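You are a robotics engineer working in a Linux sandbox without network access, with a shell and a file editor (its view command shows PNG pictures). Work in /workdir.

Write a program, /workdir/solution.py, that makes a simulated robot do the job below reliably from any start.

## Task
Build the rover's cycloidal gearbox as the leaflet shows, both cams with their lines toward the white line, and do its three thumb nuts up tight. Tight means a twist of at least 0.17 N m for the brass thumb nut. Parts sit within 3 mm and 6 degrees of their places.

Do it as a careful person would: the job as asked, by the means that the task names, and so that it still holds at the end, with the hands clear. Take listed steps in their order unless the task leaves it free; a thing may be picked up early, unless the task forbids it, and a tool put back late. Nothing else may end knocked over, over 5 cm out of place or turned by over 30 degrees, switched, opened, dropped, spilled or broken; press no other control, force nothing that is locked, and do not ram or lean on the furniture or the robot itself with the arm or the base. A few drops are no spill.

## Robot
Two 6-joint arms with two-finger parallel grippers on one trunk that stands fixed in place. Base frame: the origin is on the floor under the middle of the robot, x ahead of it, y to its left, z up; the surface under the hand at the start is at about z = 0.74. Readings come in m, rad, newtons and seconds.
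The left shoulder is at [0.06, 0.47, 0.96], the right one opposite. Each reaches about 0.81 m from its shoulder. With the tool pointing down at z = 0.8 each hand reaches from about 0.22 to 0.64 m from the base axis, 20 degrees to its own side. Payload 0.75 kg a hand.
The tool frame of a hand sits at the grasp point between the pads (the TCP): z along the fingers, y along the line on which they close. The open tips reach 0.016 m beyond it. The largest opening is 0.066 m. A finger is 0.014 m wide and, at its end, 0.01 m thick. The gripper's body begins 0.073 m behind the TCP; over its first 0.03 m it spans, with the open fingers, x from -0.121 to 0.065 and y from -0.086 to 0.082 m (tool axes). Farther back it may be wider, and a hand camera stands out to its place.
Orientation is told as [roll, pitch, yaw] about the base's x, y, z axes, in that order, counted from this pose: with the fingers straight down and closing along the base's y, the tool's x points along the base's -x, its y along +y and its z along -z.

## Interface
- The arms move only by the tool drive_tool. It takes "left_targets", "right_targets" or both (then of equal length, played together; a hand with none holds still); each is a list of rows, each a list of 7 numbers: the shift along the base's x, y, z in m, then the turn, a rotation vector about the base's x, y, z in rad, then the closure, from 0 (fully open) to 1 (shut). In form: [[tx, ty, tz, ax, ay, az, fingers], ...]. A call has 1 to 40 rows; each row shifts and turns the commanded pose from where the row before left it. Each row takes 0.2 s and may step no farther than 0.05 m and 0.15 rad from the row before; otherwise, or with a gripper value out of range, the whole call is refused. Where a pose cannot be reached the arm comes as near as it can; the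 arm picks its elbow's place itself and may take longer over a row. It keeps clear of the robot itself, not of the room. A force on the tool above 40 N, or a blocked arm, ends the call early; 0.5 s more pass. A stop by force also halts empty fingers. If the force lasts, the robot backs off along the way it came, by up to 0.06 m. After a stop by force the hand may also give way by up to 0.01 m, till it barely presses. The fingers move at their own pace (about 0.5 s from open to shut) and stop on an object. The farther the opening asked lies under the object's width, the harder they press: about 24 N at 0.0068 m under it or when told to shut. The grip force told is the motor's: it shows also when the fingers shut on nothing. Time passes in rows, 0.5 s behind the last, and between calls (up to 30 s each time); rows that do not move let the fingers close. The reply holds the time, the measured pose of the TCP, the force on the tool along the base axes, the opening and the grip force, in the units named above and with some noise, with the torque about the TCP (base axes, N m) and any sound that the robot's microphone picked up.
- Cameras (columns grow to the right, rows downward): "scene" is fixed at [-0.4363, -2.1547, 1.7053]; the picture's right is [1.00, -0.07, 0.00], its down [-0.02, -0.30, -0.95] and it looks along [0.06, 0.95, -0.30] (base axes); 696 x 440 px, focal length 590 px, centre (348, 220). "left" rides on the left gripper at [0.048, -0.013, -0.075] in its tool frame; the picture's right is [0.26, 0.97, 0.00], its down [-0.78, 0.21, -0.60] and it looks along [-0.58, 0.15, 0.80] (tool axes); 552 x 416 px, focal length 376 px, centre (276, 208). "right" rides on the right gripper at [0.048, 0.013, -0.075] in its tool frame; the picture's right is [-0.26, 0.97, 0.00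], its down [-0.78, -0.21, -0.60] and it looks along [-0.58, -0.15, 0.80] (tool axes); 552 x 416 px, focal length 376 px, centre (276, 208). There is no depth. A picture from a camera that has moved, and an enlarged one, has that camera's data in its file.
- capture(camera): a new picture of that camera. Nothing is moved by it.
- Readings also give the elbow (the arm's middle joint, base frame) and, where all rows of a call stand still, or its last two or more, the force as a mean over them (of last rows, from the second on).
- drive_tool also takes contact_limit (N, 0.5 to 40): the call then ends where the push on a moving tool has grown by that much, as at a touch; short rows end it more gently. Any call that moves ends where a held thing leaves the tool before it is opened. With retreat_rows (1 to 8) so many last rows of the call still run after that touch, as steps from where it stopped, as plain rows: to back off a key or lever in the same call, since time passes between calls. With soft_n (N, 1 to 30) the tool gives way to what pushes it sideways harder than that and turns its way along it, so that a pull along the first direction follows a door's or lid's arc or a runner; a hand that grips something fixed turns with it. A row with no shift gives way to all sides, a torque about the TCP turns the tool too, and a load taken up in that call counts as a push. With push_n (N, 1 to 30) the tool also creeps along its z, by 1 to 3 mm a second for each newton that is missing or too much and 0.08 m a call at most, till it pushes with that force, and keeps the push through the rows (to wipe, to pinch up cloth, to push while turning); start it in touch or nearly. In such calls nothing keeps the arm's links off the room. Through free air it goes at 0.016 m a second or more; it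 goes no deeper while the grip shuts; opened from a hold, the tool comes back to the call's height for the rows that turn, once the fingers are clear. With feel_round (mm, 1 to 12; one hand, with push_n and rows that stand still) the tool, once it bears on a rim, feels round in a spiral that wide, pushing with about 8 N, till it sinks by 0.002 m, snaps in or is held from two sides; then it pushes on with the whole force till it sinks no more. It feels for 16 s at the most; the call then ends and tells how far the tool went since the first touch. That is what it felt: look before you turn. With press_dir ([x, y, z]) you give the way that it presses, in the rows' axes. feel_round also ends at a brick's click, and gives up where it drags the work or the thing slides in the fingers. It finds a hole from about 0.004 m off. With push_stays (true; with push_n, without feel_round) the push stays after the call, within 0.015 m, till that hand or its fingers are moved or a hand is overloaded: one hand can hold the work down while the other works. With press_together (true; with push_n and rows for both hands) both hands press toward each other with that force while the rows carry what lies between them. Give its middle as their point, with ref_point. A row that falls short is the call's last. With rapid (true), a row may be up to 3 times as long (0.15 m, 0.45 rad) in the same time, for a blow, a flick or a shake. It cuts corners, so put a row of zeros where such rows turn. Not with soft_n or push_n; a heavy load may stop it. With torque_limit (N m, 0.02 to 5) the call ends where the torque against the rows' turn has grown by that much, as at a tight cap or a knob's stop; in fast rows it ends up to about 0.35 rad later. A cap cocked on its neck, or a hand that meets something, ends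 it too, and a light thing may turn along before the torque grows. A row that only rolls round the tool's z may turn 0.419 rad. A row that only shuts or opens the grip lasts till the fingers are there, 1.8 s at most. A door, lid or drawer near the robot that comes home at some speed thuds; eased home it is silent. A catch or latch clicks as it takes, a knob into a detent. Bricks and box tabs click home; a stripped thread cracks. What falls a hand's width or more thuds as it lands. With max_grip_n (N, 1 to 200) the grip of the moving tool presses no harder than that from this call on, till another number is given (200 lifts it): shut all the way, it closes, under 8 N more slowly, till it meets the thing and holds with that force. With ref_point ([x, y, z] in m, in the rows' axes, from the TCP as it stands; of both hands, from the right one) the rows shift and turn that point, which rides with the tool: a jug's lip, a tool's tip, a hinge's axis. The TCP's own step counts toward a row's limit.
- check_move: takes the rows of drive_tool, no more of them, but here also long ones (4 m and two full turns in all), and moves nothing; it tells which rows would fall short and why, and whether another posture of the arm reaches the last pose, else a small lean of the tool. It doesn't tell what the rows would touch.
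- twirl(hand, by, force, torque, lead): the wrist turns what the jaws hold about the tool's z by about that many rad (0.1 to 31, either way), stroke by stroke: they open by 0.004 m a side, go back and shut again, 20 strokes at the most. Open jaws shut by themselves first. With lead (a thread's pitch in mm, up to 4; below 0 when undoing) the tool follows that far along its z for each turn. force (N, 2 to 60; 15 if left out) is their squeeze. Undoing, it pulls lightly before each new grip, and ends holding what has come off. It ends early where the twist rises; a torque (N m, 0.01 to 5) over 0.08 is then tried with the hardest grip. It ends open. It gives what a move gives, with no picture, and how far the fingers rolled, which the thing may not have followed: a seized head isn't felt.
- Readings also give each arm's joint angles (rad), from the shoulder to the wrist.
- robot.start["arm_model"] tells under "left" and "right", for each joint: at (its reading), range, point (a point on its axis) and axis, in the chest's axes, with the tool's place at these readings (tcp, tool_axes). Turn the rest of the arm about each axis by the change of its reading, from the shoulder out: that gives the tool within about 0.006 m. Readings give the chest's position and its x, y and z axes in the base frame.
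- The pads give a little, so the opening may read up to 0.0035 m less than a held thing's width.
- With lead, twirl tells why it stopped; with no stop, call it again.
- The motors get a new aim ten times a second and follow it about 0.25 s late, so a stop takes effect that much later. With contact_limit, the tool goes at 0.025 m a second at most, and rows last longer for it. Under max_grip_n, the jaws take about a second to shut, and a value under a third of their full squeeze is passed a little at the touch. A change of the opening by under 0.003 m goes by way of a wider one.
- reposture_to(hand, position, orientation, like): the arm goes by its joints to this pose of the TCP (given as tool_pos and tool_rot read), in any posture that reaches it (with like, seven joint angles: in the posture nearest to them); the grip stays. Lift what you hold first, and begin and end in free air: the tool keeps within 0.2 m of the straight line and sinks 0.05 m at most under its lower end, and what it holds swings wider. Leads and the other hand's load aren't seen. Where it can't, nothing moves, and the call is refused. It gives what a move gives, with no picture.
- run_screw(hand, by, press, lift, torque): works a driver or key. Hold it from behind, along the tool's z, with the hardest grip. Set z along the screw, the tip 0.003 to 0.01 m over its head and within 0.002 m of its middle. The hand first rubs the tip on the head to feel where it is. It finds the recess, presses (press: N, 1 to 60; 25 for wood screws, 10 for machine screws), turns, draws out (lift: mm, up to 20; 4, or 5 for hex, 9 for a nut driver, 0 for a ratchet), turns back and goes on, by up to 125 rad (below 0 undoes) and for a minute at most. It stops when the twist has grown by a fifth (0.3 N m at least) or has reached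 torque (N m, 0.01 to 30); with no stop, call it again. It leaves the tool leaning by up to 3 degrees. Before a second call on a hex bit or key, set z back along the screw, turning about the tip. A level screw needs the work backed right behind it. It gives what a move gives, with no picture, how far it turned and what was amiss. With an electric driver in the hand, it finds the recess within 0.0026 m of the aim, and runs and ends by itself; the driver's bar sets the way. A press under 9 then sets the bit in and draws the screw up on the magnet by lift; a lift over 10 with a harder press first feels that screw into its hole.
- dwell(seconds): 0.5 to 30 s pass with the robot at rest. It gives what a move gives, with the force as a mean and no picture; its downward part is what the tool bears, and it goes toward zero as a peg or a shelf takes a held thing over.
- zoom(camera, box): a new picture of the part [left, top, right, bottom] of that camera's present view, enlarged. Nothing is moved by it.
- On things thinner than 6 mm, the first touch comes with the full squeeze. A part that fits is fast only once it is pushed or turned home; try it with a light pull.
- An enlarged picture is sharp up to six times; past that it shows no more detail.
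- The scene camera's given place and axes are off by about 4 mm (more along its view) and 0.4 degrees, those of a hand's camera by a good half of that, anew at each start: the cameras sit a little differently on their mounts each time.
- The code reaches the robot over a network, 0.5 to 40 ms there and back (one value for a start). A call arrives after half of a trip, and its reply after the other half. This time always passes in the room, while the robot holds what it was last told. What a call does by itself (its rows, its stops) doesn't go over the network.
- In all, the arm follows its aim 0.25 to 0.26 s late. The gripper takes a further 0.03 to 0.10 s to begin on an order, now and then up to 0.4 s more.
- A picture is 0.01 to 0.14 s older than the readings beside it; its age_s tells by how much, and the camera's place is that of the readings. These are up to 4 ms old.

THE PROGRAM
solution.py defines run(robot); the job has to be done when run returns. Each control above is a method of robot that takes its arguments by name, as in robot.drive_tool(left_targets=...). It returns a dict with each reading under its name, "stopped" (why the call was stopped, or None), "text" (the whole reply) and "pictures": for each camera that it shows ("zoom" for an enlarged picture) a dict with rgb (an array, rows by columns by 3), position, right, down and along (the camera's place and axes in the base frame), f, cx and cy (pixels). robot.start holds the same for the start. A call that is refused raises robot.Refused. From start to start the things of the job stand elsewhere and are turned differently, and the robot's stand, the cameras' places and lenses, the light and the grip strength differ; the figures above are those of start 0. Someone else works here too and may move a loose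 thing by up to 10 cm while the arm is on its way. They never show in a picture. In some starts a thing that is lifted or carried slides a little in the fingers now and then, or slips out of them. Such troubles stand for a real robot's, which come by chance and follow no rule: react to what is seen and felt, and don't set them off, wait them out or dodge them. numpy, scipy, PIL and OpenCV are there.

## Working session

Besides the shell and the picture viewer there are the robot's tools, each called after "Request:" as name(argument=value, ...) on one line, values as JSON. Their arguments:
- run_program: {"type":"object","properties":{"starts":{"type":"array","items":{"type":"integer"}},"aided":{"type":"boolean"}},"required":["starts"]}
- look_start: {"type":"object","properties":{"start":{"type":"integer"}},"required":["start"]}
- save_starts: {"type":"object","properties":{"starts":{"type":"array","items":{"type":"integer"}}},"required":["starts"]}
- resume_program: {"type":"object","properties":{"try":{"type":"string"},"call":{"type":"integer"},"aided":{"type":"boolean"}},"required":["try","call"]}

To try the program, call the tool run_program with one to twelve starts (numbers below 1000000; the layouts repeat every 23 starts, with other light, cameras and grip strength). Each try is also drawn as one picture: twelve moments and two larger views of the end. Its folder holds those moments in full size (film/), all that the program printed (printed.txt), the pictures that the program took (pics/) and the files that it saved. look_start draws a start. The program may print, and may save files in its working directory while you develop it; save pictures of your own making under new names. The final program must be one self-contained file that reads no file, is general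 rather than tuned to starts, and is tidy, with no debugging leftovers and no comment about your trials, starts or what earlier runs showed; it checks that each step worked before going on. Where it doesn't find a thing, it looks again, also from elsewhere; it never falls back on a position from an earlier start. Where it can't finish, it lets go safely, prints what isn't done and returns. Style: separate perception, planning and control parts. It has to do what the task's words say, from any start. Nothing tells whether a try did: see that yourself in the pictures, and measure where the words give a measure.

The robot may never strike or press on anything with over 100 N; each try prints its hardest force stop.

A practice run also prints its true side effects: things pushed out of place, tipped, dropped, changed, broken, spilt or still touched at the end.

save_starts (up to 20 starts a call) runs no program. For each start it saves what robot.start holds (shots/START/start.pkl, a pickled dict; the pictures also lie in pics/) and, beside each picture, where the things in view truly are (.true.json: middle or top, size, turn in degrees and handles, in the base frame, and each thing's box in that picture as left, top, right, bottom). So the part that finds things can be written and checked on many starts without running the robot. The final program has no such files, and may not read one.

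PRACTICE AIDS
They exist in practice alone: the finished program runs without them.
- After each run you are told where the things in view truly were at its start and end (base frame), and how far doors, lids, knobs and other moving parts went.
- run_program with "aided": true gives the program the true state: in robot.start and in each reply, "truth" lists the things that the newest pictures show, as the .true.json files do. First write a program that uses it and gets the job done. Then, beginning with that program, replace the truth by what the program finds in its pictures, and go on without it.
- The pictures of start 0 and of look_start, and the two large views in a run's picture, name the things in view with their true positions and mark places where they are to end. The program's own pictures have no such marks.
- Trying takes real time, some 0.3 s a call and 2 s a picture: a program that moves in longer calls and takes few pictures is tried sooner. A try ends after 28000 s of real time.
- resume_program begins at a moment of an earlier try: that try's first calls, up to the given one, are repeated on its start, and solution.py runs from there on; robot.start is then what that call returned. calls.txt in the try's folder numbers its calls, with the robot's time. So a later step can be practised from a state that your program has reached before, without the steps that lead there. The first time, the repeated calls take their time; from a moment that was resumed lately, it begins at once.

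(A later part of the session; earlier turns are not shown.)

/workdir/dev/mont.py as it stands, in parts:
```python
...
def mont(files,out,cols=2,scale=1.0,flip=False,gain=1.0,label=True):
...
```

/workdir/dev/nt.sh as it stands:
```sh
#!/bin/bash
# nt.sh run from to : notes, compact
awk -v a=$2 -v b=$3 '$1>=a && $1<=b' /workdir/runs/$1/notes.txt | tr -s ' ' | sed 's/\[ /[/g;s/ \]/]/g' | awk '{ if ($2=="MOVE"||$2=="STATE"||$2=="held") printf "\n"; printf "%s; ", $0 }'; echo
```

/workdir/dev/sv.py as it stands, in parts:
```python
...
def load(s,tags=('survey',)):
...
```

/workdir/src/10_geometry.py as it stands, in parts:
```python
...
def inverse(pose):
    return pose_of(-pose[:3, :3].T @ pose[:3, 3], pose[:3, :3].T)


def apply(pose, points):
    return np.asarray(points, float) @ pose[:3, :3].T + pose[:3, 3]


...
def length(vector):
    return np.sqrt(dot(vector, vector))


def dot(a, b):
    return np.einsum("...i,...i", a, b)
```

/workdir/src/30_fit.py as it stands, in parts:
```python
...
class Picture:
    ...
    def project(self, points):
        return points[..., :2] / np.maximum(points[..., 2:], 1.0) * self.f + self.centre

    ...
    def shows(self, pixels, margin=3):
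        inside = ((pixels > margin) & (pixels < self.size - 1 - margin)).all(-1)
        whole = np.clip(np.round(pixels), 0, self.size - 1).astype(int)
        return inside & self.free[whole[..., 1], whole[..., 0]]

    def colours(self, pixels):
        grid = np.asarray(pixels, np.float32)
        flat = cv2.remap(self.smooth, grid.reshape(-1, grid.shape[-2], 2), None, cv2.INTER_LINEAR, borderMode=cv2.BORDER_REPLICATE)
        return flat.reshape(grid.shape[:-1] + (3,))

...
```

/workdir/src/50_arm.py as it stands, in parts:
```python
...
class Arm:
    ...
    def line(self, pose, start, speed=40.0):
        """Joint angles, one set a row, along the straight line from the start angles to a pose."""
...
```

View /workdir/start0/pics/000_scene.png

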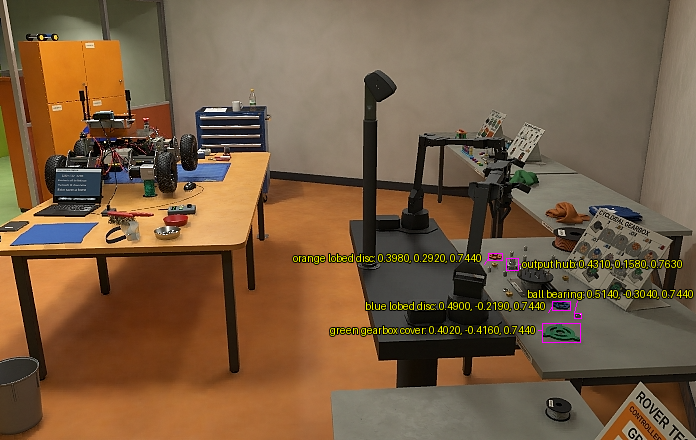

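```bash
cd /workdir; cat dev/sv.py dev/lib.py dev/mont.py dev/t14.py; ls runs/031_start6 runs/024_start6; dev/nt.sh 024_start6 0 999 | cut -c1-420 | head -70
```

```text
from lib import *
import json,time
class R: pass
def load(s,tags=('survey',)):
    d=f'/workdir/runs/014_start{s}';out,values,start=pickle.load(open(d+'/log.pkl','rb'));r=R();r.start=start
    arms={h:Arm(r,h) for h in('left','right')}
    for n,a in enumerate(arms.values()): a.offsets=values[12*n:][:6];a.mount=nudged(a.given_mount,values[12*n+6:][:6])
    files=[f for f in sorted(glob.glob(d+'/pics/*.png')) if not f.split('/')[-1].startswith('000')];views=[]
    for (tag,side,q,w,meta),f in zip(out,files):
        if tag in tags:
            a=arms[side];a.joints=q;p=Picture({**meta,'rgb':np.array(Image.open(f).convert('RGB'))});p.mask_fingers(w,a.mount,3);views.append((p,a.tool()@a.mount))
    return views,pose_of((*values[24:26],PLATE_Z),yaw=values[26]),arms
def truth(s):
    th={}
    for c in('scene','left','right'):
        for t in json.load(open(f'/workdir/shots/{s}/pics/000_{c}.true.json'))['things']: th[(t['name'],tuple(t['centre']))]=t
    return [(k[0],np.array(k[1])*1000,t['yaw']) for k,t in th.items()]
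def ortho(views,z=748,cell=1.):
    x,y=np.meshgrid(np.arange(900,150,-cell),np.arange(620,-620,-cell),indexing='ij');P=np.dstack([x,y,np.full_like(x,z)]);best=np.zeros(x.shape);im=np.zeros(x.shape+(3,),np.uint8);n=np.zeros(x.shape)
    for p,c in views:
        L=apply(inverse(c),P);u=p.project(L);ok=p.shows(u)&(L[...,2]>20);q=ok/length(L);m=q>best;im[m]=p.colours(u)[m];best[m]=q[m];n+=ok&(length(L)<450)
    return im,n
if __name__=='__main__':
    ims=[]
    for s in map(int,sys.argv[1:]):
        v,H,_=load(s);im,n=ortho(v);im[n==0]//=3;ims.append(im)
    mont(ims,'/workdir/pics/a.png',1,label=False)
import glob,pickle,sys,os
from PIL import Image
sys.path.insert(0,'/workdir/dev')
from mont import mont
for _f in sorted(glob.glob('/workdir/src/*.py')): exec(compile(open(_f).read(),_f,'exec'))
np.set_printoptions(precision=2,suppress=True,linewidth=170)
import sys,numpy as np
from PIL import Image, ImageDraw
def mont(files,out,cols=2,scale=1.0,flip=False,gain=1.0,label=True):
    ims=[Image.open(f).convert('RGB') if isinstance(f,str) else Image.fromarray(f) for f in files]
    if flip: ims=[i.rotate(180) for i in ims]
    w,h=int(ims[0].width*scale),int(ims[0].height*scale)
    o=Image.new('RGB',(w*cols,h*((len(ims)+cols-1)//cols)))
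    for k,i in enumerate(ims):
        i=i.resize((w,h),Image.LANCZOS)
        if gain!=1: i=i.point(lambda v:min(255,int(255*(v/255)**(1/gain))))
        if label: ImageDraw.Draw(i).text((3,2),files[k].split('/')[-1][:-4] if isinstance(files[k],str) else str(k),fill=(255,255,0))
        o.paste(i,(w*(k%cols),h*(k//cols)))
    o.save(out)
if __name__=='__main__':
    mont(sys.argv[4:],'/workdir/pics/a.png',int(sys.argv[1]),float(sys.argv[2]),gain=float(sys.argv[3]))
from sv import *
ims=[]
for s in map(int,sys.argv[1:]):
    v,H,_=load(s);parts,_=pickle.load(open(f'lay{s}.pkl','rb'));im,n=ortho(v);im=(255*(im/255)**0.7).astype(np.uint8)
    for nme,P in parts:
        c=(int(620-P[1,3]),int(900-P[0,3]));cv2.circle(im,c,20,(255,0,255),1);cv2.putText(im,nme[:3],(c[0]+18,c[1]-12),0,0.4,(255,0,255))
    ims.append(im[110:720,90:1150])
mont(ims,'/workdir/pics/a.png',1,label=False)
runs/024_start6:
calls.txt
film
film.png
log.pkl
notes.txt
pics
printed.txt
solution.py

runs/031_start6:
calls.txt
film
film.png
log.pkl
notes.txt
pics
printed.txt
solution.py

187 STATE; 
187 MOVE blue disc right tilt 6 cost 0.55 w 58.20 drop 0.00 seat [480. -145.]; 190 locate 0.98 858 [-0.03 -1.34 -0.22] -0.0; 192 locate 0.98 851 [-0.27 0.53 -0.12] -0.1; 193 inch [0.63 0.2 0.59] [0.4 -0.45 0.04]; 194 opening 0.00 57.40 29.90; 
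195 held 0.98 799 [-0.25 -0.02 -0.06] [0.02 0.11 -0.2]; 
197 held 0.99 799 [-0.02 -0. -0.01] [0.04 -0.03 0.]; 197 housing [0.44 0.39 0.86] [0.04 -0.04 0.06]; 198 inch [0.86 -0.31 -0.66] [-0.24 0.18 -0.12]; 198 sink [0.86 -0.31 4.34]; 199 opening 60.70 61.20 0.00; 201 housing [0.23 0.07 0.15] [0.01 0.06 -0.01]; 201 INSPECT blue disc 0.28 663 [-0.26 0.16 -0.49] [0.53 0.26 -0.79]; 
201 STATE 6; 
201 MOVE roller left tilt 12 cost 0.64 w 16.00 drop 0.00 seat [429. 165.]; 204 locate 0.94 375 [0.52 -0.35 -0.03] 2.2; 206 locate 0.94 374 [-0.06 0.09 -0.] 3.9; 207 inch [-1.28 0.83 -1.06] [-0.04 0.11 0.23]; 208 opening 0.00 14.90 30.30; 
209 held 0.93 282 [-0.61 0.09 0.14] [-0.22 -0.08 0.05]; 
211 held 0.94 281 [0.03 -0.01 0.01] [-0.03 -0.03 0.01]; 211 housing [0.35 0.2 0.13] [0.01 0.1 0.03]; 212 inch [-0.07 -4.44 2.68] [-0.31 -0.35 -0.25]; 213 inch [-0.15 0.3 -3.34] [-0. -0.11 0.03]; 
214 held 0.97 283 [0.35 -0.05 -0.13] [0.22 1.43 -0.05]; 214 housing [0.27 0.24 0.07] [0.03 0.07 -0.05]; 215 inch [-0.02 -0.73 -4.01] [0.06 -0.31 -0.27]; 216 sink [0.07 -0.07 1.59]; 217 opening 18.50 18.90 0.00; 219 housing [0.47 0.04 -0.13] [-0.02 0.05 0.01]; 219 INSPECT roller 0.92 329 [0. -0.05 0.11] [-0.03 0.23 2.46]; 
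219 STATE 7; 
219 MOVE roller left tilt 6 cost 0.90 w 16.00 drop 3.00 seat [393. 269.]; 222 locate 0.91 374 [3.85 5.49 -0.02] 1.4; 224 locate 0.92 374 [-0.51 0.25 -0.02] -0.2; 225 inch [0.16 0.35 1.34] [0.01 0.5 0.1]; 226 inch [0.08 0.29 -0.15] [0.02 0.5 0.1]; 227 opening 0.00 14.50 29.80; 
228 held 0.82 268 [-0.34 -0.03 -0.33] [0.28 1.06 -0.03]; 
230 held 0.94 265 [-0.54 0.15 0.07] [-0.35 -1.07 0.04]; 230 housing [0.39 -0.27 0.3] [-0.06 0.06 -0.07]; 231 inch [1.3 -1.61 3.3] [-0.96 -1.19 -0.12]; 232 inch [0.07 -0.68 -2.58] [-0.15 0.09 0.11]; 
233 held 0.95 264 [-0.12 0.06 0.1] [-0.11 -0.21 0.01]; 233 housing [0.61 0.1 0.25] [-0. 0.11 0.03]; 234 inch [0.12 -0.37 -3.55] [-0.46 -0.71 -0.07]; 235 sink [-0.07 -0.06 1.76]; 236 opening 18.50 18.70 0.10; 238 housing [0.19 0.22 0.4] [0.05 0.04 -0.05]; 238 INSPECT roller 0.90 359 [0.02 -0.06 -0.04] [-0.1 -0.02 -1.62]; 
238 STATE 8; 
238 MOVE roller left tilt 6 cost 0.87 w 16.00 drop 3.00 seat [384. 358.]; 241 locate 0.95 375 [1.54 5.86 -0.02] -3.1; 243 locate 0.93 373 [0.08 -0.16 -0.] -2.9; 244 inch [-0.64 0.11 -0.29] [-0.01 1.04 0.05]; 245 opening 0.00 14.70 30.50; 
246 held 0.93 274 [0.45 0.26 0.11] [-0.17 0.17 0.01]; 
248 held 0.95 274 [0.2 -0. -0.23] [-0.07 0.12 0.01]; 248 housing [0. -0.37 0.27] [0.07 0.04 0.]; 249 inch [-2.57 -1.43 2.63] [0.3 0.35 -0.03]; 250 inch [-0.7 0.31 -3.46] [0.06 0.17 0.11]; 
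251 held 0.91 274 [0.06 -0.01 -0.12] [-0.01 -0.01 0.]; 251 housing [0.09 -0.34 0.19] [0.02 0.04 0.02]; 252 inch [-0.72 -0.34 -0.82] [1.34 0.04 0.16]; 253 sink [-0.32 0.1 4.2]; 254 opening 18.50 18.70 0.00; 256 housing [-0.08 -0.42 -0.36] [0.01 0.06 0.04]; 256 INSPECT roller 0.90 344 [-0.35 -0.03 -0.] [-0.16 0.03 -0.39]; 
256 STATE 9; 
256 MOVE roller left tilt 12 cost 0.97 w 16.00 drop 0.00 seat [508. 287.]; 259 locate 0.96 374 [3.3 7.7 -0.01] -1.0; 261 locate 0.96 374 [0.39 -0.07 -0.] 3.5; 262 inch [-1.49 -0.32 -1.7] [0.62 0.61 -0.26]; 263 inch [-0.65 -0.06 -2.44] [0.66 0.46 0.11]; 264 inch [-1.98 0.32 -1.88] [0.87 0.8 -0.19]; 265 inch [-0.35 0.4 -1.15] [0.81 0.38 0.2]; 266 opening 0.00 14.90 30.10; 
267 held 0.95 280 [0.65 0.15 0.2] [-0.75 0.13 0.15]; 
269 held 0.96 279 [0.16 0.07 -0.16] [-0.27 0.03 0.05]; 269 housing [-0.28 -0.13 0.17] [0.09 0.14 -0.06]; 270 inch [-0.6 -4.39 2.91] [-0.42 -0.04 -0.26]; 271 inch [-1.38 0.99 -3.29] [0.22 0.11 -0.18]; 
272 held 0.95 279 [0.02 -0. -0.02] [-0.01 0.03 0.]; 272 housing [-0.07 -0.37 0.16] [0.13 0.09 0.07]; 273 inch [0.05 -0.61 0.85] [0.64 -0.2 0.3]; 274 inch [-0.44 0.41 -5.45] [0.02 0.63 0.52]; 275 sink [-0.27 0.57 0.2]; 276 opening 18.50 18.80 0.10; 278 housing [-0.14 -0.07 -0.27] [0.11 0.07 0.04]; 278 INSPECT roller 0.90 305 [-0.2 0.02 0.33] [-0.06 -0.1 0.12]; 
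278 STATE 10; 
278 MOVE roller left tilt 6 cost 0.92 w 16.00 drop 3.00 seat [279. 198.]; 281 locate 0.94 375 [1.99 1.83 -0.02] -0.0; 283 locate 0.93 374 [0.02 0.11 -0.] -3.0; 284 inch [0.55 -0.08 -0.42] [0.36 0.22 0.22]; 285 opening 0.00 14.60 29.60; 
286 held 0.91 272 [0.03 0.11 -0.03] [-0.3 0.09 0.03]; 
288 held 0.94 273 [0.21 -0.03 -0.16] [-0.01 0.17 0.]; 288 housing [-0.12 -0.03 0.12] [0.06 0.07 -0.03]; 289 inch [0.05 0. -1.45] [0.16 0.21 -0.05]; 290 sink [0.23 0.11 3.25]; 291 opening 18.50 18.70 0.10; 293 housing [0.03 -0.08 0.25] [0.06 0.12 0.04]; 293 INSPECT roller 0.88 373 [0.03 0.03 0.16] [0.03 -0.08 -1.96]; 
293 STATE 11; 
293 MOVE roller left tilt 12 cost 0.75 w 16.00 drop 0.00 seat [538. 183.]; 296 locate 0.91 375 [4.65 8.26 -0.02] -0.9; 298 locate 0.94 374 [-0.41 0.46 -0.02] -6.0; 299 inch [0.44 -0.49 -0.2] [0.11 0.23 -0.01]; 300 opening 0.00 14.70 29.50; 
301 held 0.86 277 [-0.3 -0.11 -0.4] [0.3 1.28 -0.07]; 
303 held 0.95 281 [-0.5 0.15 0.33] [-0.3 -0.9 0.07]; 303 housing [0.22 -0.02 -0.14] [-0.03 0.01 -0.07]; 304 inch [-2.46 -0.52 4.39] [-0.64 -0.34 -0.26]; 305 inch [-0.16 0.77 -2.01] [-0.08 -0.08 0.01]; 
306 held 0.94 281 [-0.2 0.04 0.21] [-0.04 -0.26 0.01]; 306 housing [-0.05 0.1 0.08] [-0.08 -0.1 -0.01]; 307 inch [-0.65 0.17 -3.24] [0.4 -0.29 0.03]; 308 sink [0.27 0.45 1.56]; 309 opening 18.50 18.70 0.00; 311 housing [-0.03 0.59 0.1] [0.02 0.11 -0.06]; 311 INSPECT roller 0.88 319 [-0.15 0. 0.2] [-0.18 0.22 2.]; 
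311 STATE 12; 
311 MOVE roller left tilt -10 cost 0.68 w 16.00 drop 0.00 seat [264. 315.]; 314 locate 0.88 372 [3.14 3.35 0.] -5.3; 316 locate 0.92 371 [-0.32 0.25 -0.] -4.6; 317 inch [-0.79 0.78 -0.57] [0.73 0.61 0.21]; 318 opening 0.00 14.60 30.00; 
319 held 0.89 272 [-0.46 -0.13 -0.25] [-0.07 0.17 -0.01]; 
321 held 0.94 269 [-0.17 0.03 -0.11] [-0.16 -0.06 -0.03]; 321 housing [0.26 -0.35 0.35] [0.08 0.14 0.]; 322 inch [-0.08 0.53 -3.36] [0.06 -0.29 -0.31]; 323 sink [-0.11 -0.08 1.82]; 324 opening 18.50 19.10 0.20; 326 housing [0.36 -0.55 0.48] [-0.01 0.18 -0.04]; 326 INSPECT roller 0.98 300 [-0.07 0. 0.3] [-0.01 0.19 -2.24]; 
326 STATE 13; 
326 MOVE output hub left tilt 18 cost 1.53 w 18.90 drop 0.00 seat [526. 38.]; 329 locate 0.77 730 [7.24 7.72 -0.01] 57.5; 331 locate 0.74 591 [-0.29 0. 0.06] 1.1; 332 inch [-0.83 1.92 -1.61] [-0.06 0.1 0.29]; 333 inch [-0.56 1.02 -3.43] [-0.41 -0.03 0.]; 334 inch [-0.51 -0.26 -1.62] [-0.67 -0.14 -0.11]; 335 opening 0.00 17.90 29.80; 
336 held 0.54 529 [0.1 -0.2 -0.41] [-0.05 0.66 -0.66]; 
338 held 0.65 524 [-0.19 0.27 -0.93] [-1.06 -0.43 -0.33]; 338 housing [0.15 0.27 -0.14] [-0.01 0.11 0.03]; 339 inch [0.56 0.11 2.86] [0.44 0.06 0.3]; 340 inch [0.69 1.71 -3.87] [0.35 -0.16 -0.04]; 
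341 held 0.58 523 [-0.09 0.14 -0.24] [-0.29 -0.31 -0.27]; 341 housing [0.13 -0.16 0.32] [-0.05 0.03 0.05]; 342 inch [0.83 1.25 -2.11] [0.69 0.11 0.35]; 343 sink [0.52 0.73 3.89]; 344 opening 21.40 21.30 0.10; 346 housing [0.69 0.26 0.05] [-0.03 0.01 0.03]; 346 INSPECT output hub 0.53 500 [-0.48 0.19 0.72] [0.98 0.52 2.2]; 
346 STATE 14; 
346 MOVE cover right tilt 0 cost 0.16 w 18.00 drop 0.00 seat [401. -311.]; 349 locate 0.97 1385 [-0.04 0.04 -0.08] 0.0; 351 locate 0.96 867 [-0.47 -0.07 -0.01] 0.0; 352 inch [-0.45 0.01 -0.93] [-0.23 -0.07 0.02]; 353 opening 0.00 17.60 30.10; 
354 held 0.97 529 [-0.38 -0.28 -0.25] [0.12 0.07 0.34]; 
356 held 0.99 528 [-0.01 0.01 0.08] [0.01 0.04 -0.01]; 356 housing [0.18 0.49 0.28] [-0.01 0.01 0.08]; 357 inch [-0.47 -0.67 2.24] [-0.75 -0.55 0.15]; 358 inch [0.09 -0.43 -4.21] [-0.12 0.05 0.]; 
359 held 0.95 529 [0.01 -0.01 0.07] [0.05 0.08 0.01]; 359 housing [-0.11 0.14 0.23] [-0.01 0.05 0.08]; 360 inch [-0.65 -0.59 -6.28] [-1.1 -0.11 -0.03]; 361 sink [-0.58 -0.18 0.44]; 362 opening 20.50 20.30 0.00; 364 housing [0.05 0.6 0.08] [0.03 -0.02 0.1]; 364 INSPECT cover 0.91 498 [0.23 0.01 0.17] [-0.2 0.08 0.54]; 
364 STATE 15; 
```

```bash
cd /workdir/dev; cat > t15.py <<'E'
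from lib import *
class R: pass
for run in sys.argv[1:]:
    L,st=pickle.load(open(f'/workdir/runs/{run}/log.pkl','rb'))
    calls={e[1]:e for e in L if e[0]=='call'}
    for e in L:
        if e[0]=='follow':
            c=calls[e[1]];s=e[2]
            if c[4][s+'_finger_force']>5 and abs(e[3][-1,5]-e[3][0,5])>0.1:
                print(e[1],'%.2f'%(e[3][-1,5]-e[3][0,5]),len(e[3]),((e[4]-e[3][-1])*1000).round(),c[4][s+'_wrist_torque'][2],c[4][s+'_gripper_width'])
E
python t15.py 031_start6; cat ../runs/031_start6/printed.txt | head -8; python t15.py 029_start6
```

```text
164 -1.17 10 [  0.  -7.  21.  -9. -28.   5.] 0.06 0.0238
169 -1.17 10 [  3. -12.  16.  -8. -18.   6.] 0.11 0.024
174 -1.17 10 [  1.  -9.  24. -11. -32.   5.] 0.08 0.0238
179 -1.17 10 [  4. -13.  15.  -6. -16.   7.] 0.16 0.0234
184 -1.17 10 [  7.  -4.  13.  -1. -17.  15.] 0.31 0.0235
189 -1.17 10 [  6. -11.  30.  -8. -37.  18.] 0.31 0.0233
194 -1.17 10 [  6. -11.  28.  -4. -33.  10.] 0.27 0.0235
199 -1.17 10 [  9. -10.  21.  -6. -25.  13.] 0.23 0.0234
204 -0.39 4 [  9.  -9.  17. -18. -24.  21.] 0.16 0.0237
209 -0.36 10 [  8.  -3.   8. -19. -13.  22.] 0.14 0.0237
214 -0.39 4 [  7.  -4.   8. -18. -14.  22.] 0.23 0.024
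219 -0.36 10 [  9.  -4.   2. -20.  -8.  28.] 0.36 0.024
224 -0.39 4 [  9.  -7.  10. -22. -17.  24.] 0.24 0.0237
229 -0.36 10 [  9.  -4.   9. -22. -16.  33.] 0.37 0.0236
234 -0.39 4 [ 10.  -5.   8. -23. -15.  24.] 0.25 0.0236
239 -0.36 10 [  9.  -7.   9. -25. -11.  32.] 0.37 0.0237
244 -0.39 4 [  9.  -6.   7. -23. -11.  23.] 0.31 0.0239
249 -0.36 10 [ 11.  -7.   8. -24. -13.  30.] 0.36 0.0235
254 -0.39 4 [ 12.  -9.  15. -26. -22.  24.] 0.21 0.024
259 -0.36 10 [ 10. -10.  19. -27. -23.  29.] 0.28 0.0234
264 -0.39 4 [  8.  -6.  18. -24. -23.  24.] 0.17 0.0237
269 -0.36 10 [ 10.  -9.   9. -27. -10.  27.] 0.28 0.0238
1.3 0.13 0.08 turned 1.30 0.06 [-1.5 -1.4  0.5] 
1.3 0.13 0.08 turned 1.30 0.11 [-0.1  0.3  0.4] 
1.3 0.13 0.08 turned 1.30 0.08 [-1.3 -1.4  0.6] 
1.3 0.13 0.08 turned 1.30 0.16 [0.7 0.1 0.5] 
1.3 0.13 0.08 turned 1.29 0.31 [3.4 0.3 1.2] 
1.3 0.13 0.08 turned 1.29 0.31 [ 1.9 -1.9  2. ] 
1.3 0.13 0.08 turned 1.30 0.27 [ 2.6 -1.5  1.2] 
1.3 0.13 0.08 turned 1.30 0.23 [ 3.6 -0.1  2.6] 
122 -5.37 42 [-1.  6. -4.  2. -3.  3.] 0.1 0.0236
129 -5.37 42 [ 1.  4.  2. -0.  2.  1.] 0.03 0.0241
136 -5.37 42 [ 0.  4. -4.  0.  3.  2.] 0.13 0.0237
143 -5.37 42 [ 0.  8. -9.  1. 11.  2.] 0.11 0.0238
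150 -5.37 42 [  2.  11. -15.  -3.  19.   7.] 0.17 0.0236
157 -5.37 42 [  2.  14. -24.  -4.  28.   3.] 0.0 0.024
```

```bash
cd /workdir/dev; cat > t16.py <<'E'
from sv import *
ims=[]
for s in (3,11,6,0):
    v,H,_=load(s,('survey','calib','cal','housing'))
    for z in (746,765):
        x,y=np.meshgrid(np.arange(-130,150,0.8),np.arange(130,-130,-0.8));P=apply(H,np.dstack([x,y,np.full_like(x,z-796)]));best=np.zeros(x.shape);im=np.zeros(x.shape+(3,),np.uint8)
        t=apply(H,[110,20,-30])
        def q(w):
            p,c=w;L=apply(inverse(c),t);return p.shows(p.project(L))*((c[2,3]-t[2])/length(L)+0.3*dot(c[:3,3]-t,H[:3,0])/length(L))
        p,c=max(v,key=q);u=p.project(apply(inverse(c),P));im=(255*(p.colours(u)/255)**0.55).astype(np.uint8)
        for X in (0,50,100): cv2.line(im,(int((X+130)/.8),0),(int((X+130)/.8),325),(255,0,255),1)
        for Y in (0,50): cv2.line(im,(0,int((130-Y)/.8)),(350,int((130-Y)/.8)),(255,0,255),1)
        if z==765: ims.append(im)
    print(s,apply(inverse(H),c[:3,3]))
mont(ims,'/workdir/pics/a.png',2,1.4,label=False)
E
python t16.py; python - <<'E'
import pickle,numpy as np
for s in (0,2,3,5,6,7,8,9,10,11):
    parts,H=pickle.load(open(f'/workdir/dev/lay{s}.pkl','rb'));P=np.array([p[:2,3] for n,p in parts]);R=P-H[:2,3]
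    d=np.linalg.norm(P[:,None]-P[None],axis=2)+1e3*np.eye(len(P))
    print(s,len(P),H[:2,3].round(),'yaw %d'%np.degrees(np.arctan2(H[1,0],H[0,0])),'x',R[:,0].min().round(),np.sort(R[:,0])[-3:].round(),'y',R[:,1].min().round(),R[:,1].max().round(),'mind',d.min().round())
E
```

```text
3 [147.52  -8.04 249.86]
11 [114.16  72.61 192.98]
6 [114.67 -35.84 254.12]
0 [204.11 -68.52 263.1 ]
0 18 [450. -45.] yaw -89 x -163.0 [116. 160. 199.] y -377.0 417.0 mind 48.0
2 18 [397. -94.] yaw -89 x -146.0 [128. 135. 271.] y -260.0 437.0 mind 64.0
3 18 [ 499. -106.] yaw -90 x -171.0 [159. 177. 255.] y -315.0 364.0 mind 46.0
5 18 [453.  -6.] yaw -90 x -169.0 [109. 140. 163.] y -289.0 427.0 mind 59.0
6 18 [401.   1.] yaw -89 x -165.0 [114. 133. 145.] y -312.0 363.0 mind 51.0
7 18 [402. -98.] yaw -89 x -152.0 [140. 143. 146.] y -354.0 413.0 mind 47.0
8 18 [453. -52.] yaw -89 x -156.0 [117. 126. 140.] y -351.0 410.0 mind 43.0
9 18 [498.  51.] yaw -89 x -149.0 [ 74. 101. 110.] y -341.0 422.0 mind 45.0
10 18 [497.   4.] yaw -89 x -145.0 [165. 167. 174.] y -360.0 390.0 mind 52.0
11 18 [451.  49.] yaw -90 x -152.0 [114. 133. 139.] y -281.0 437.0 mind 48.0
```

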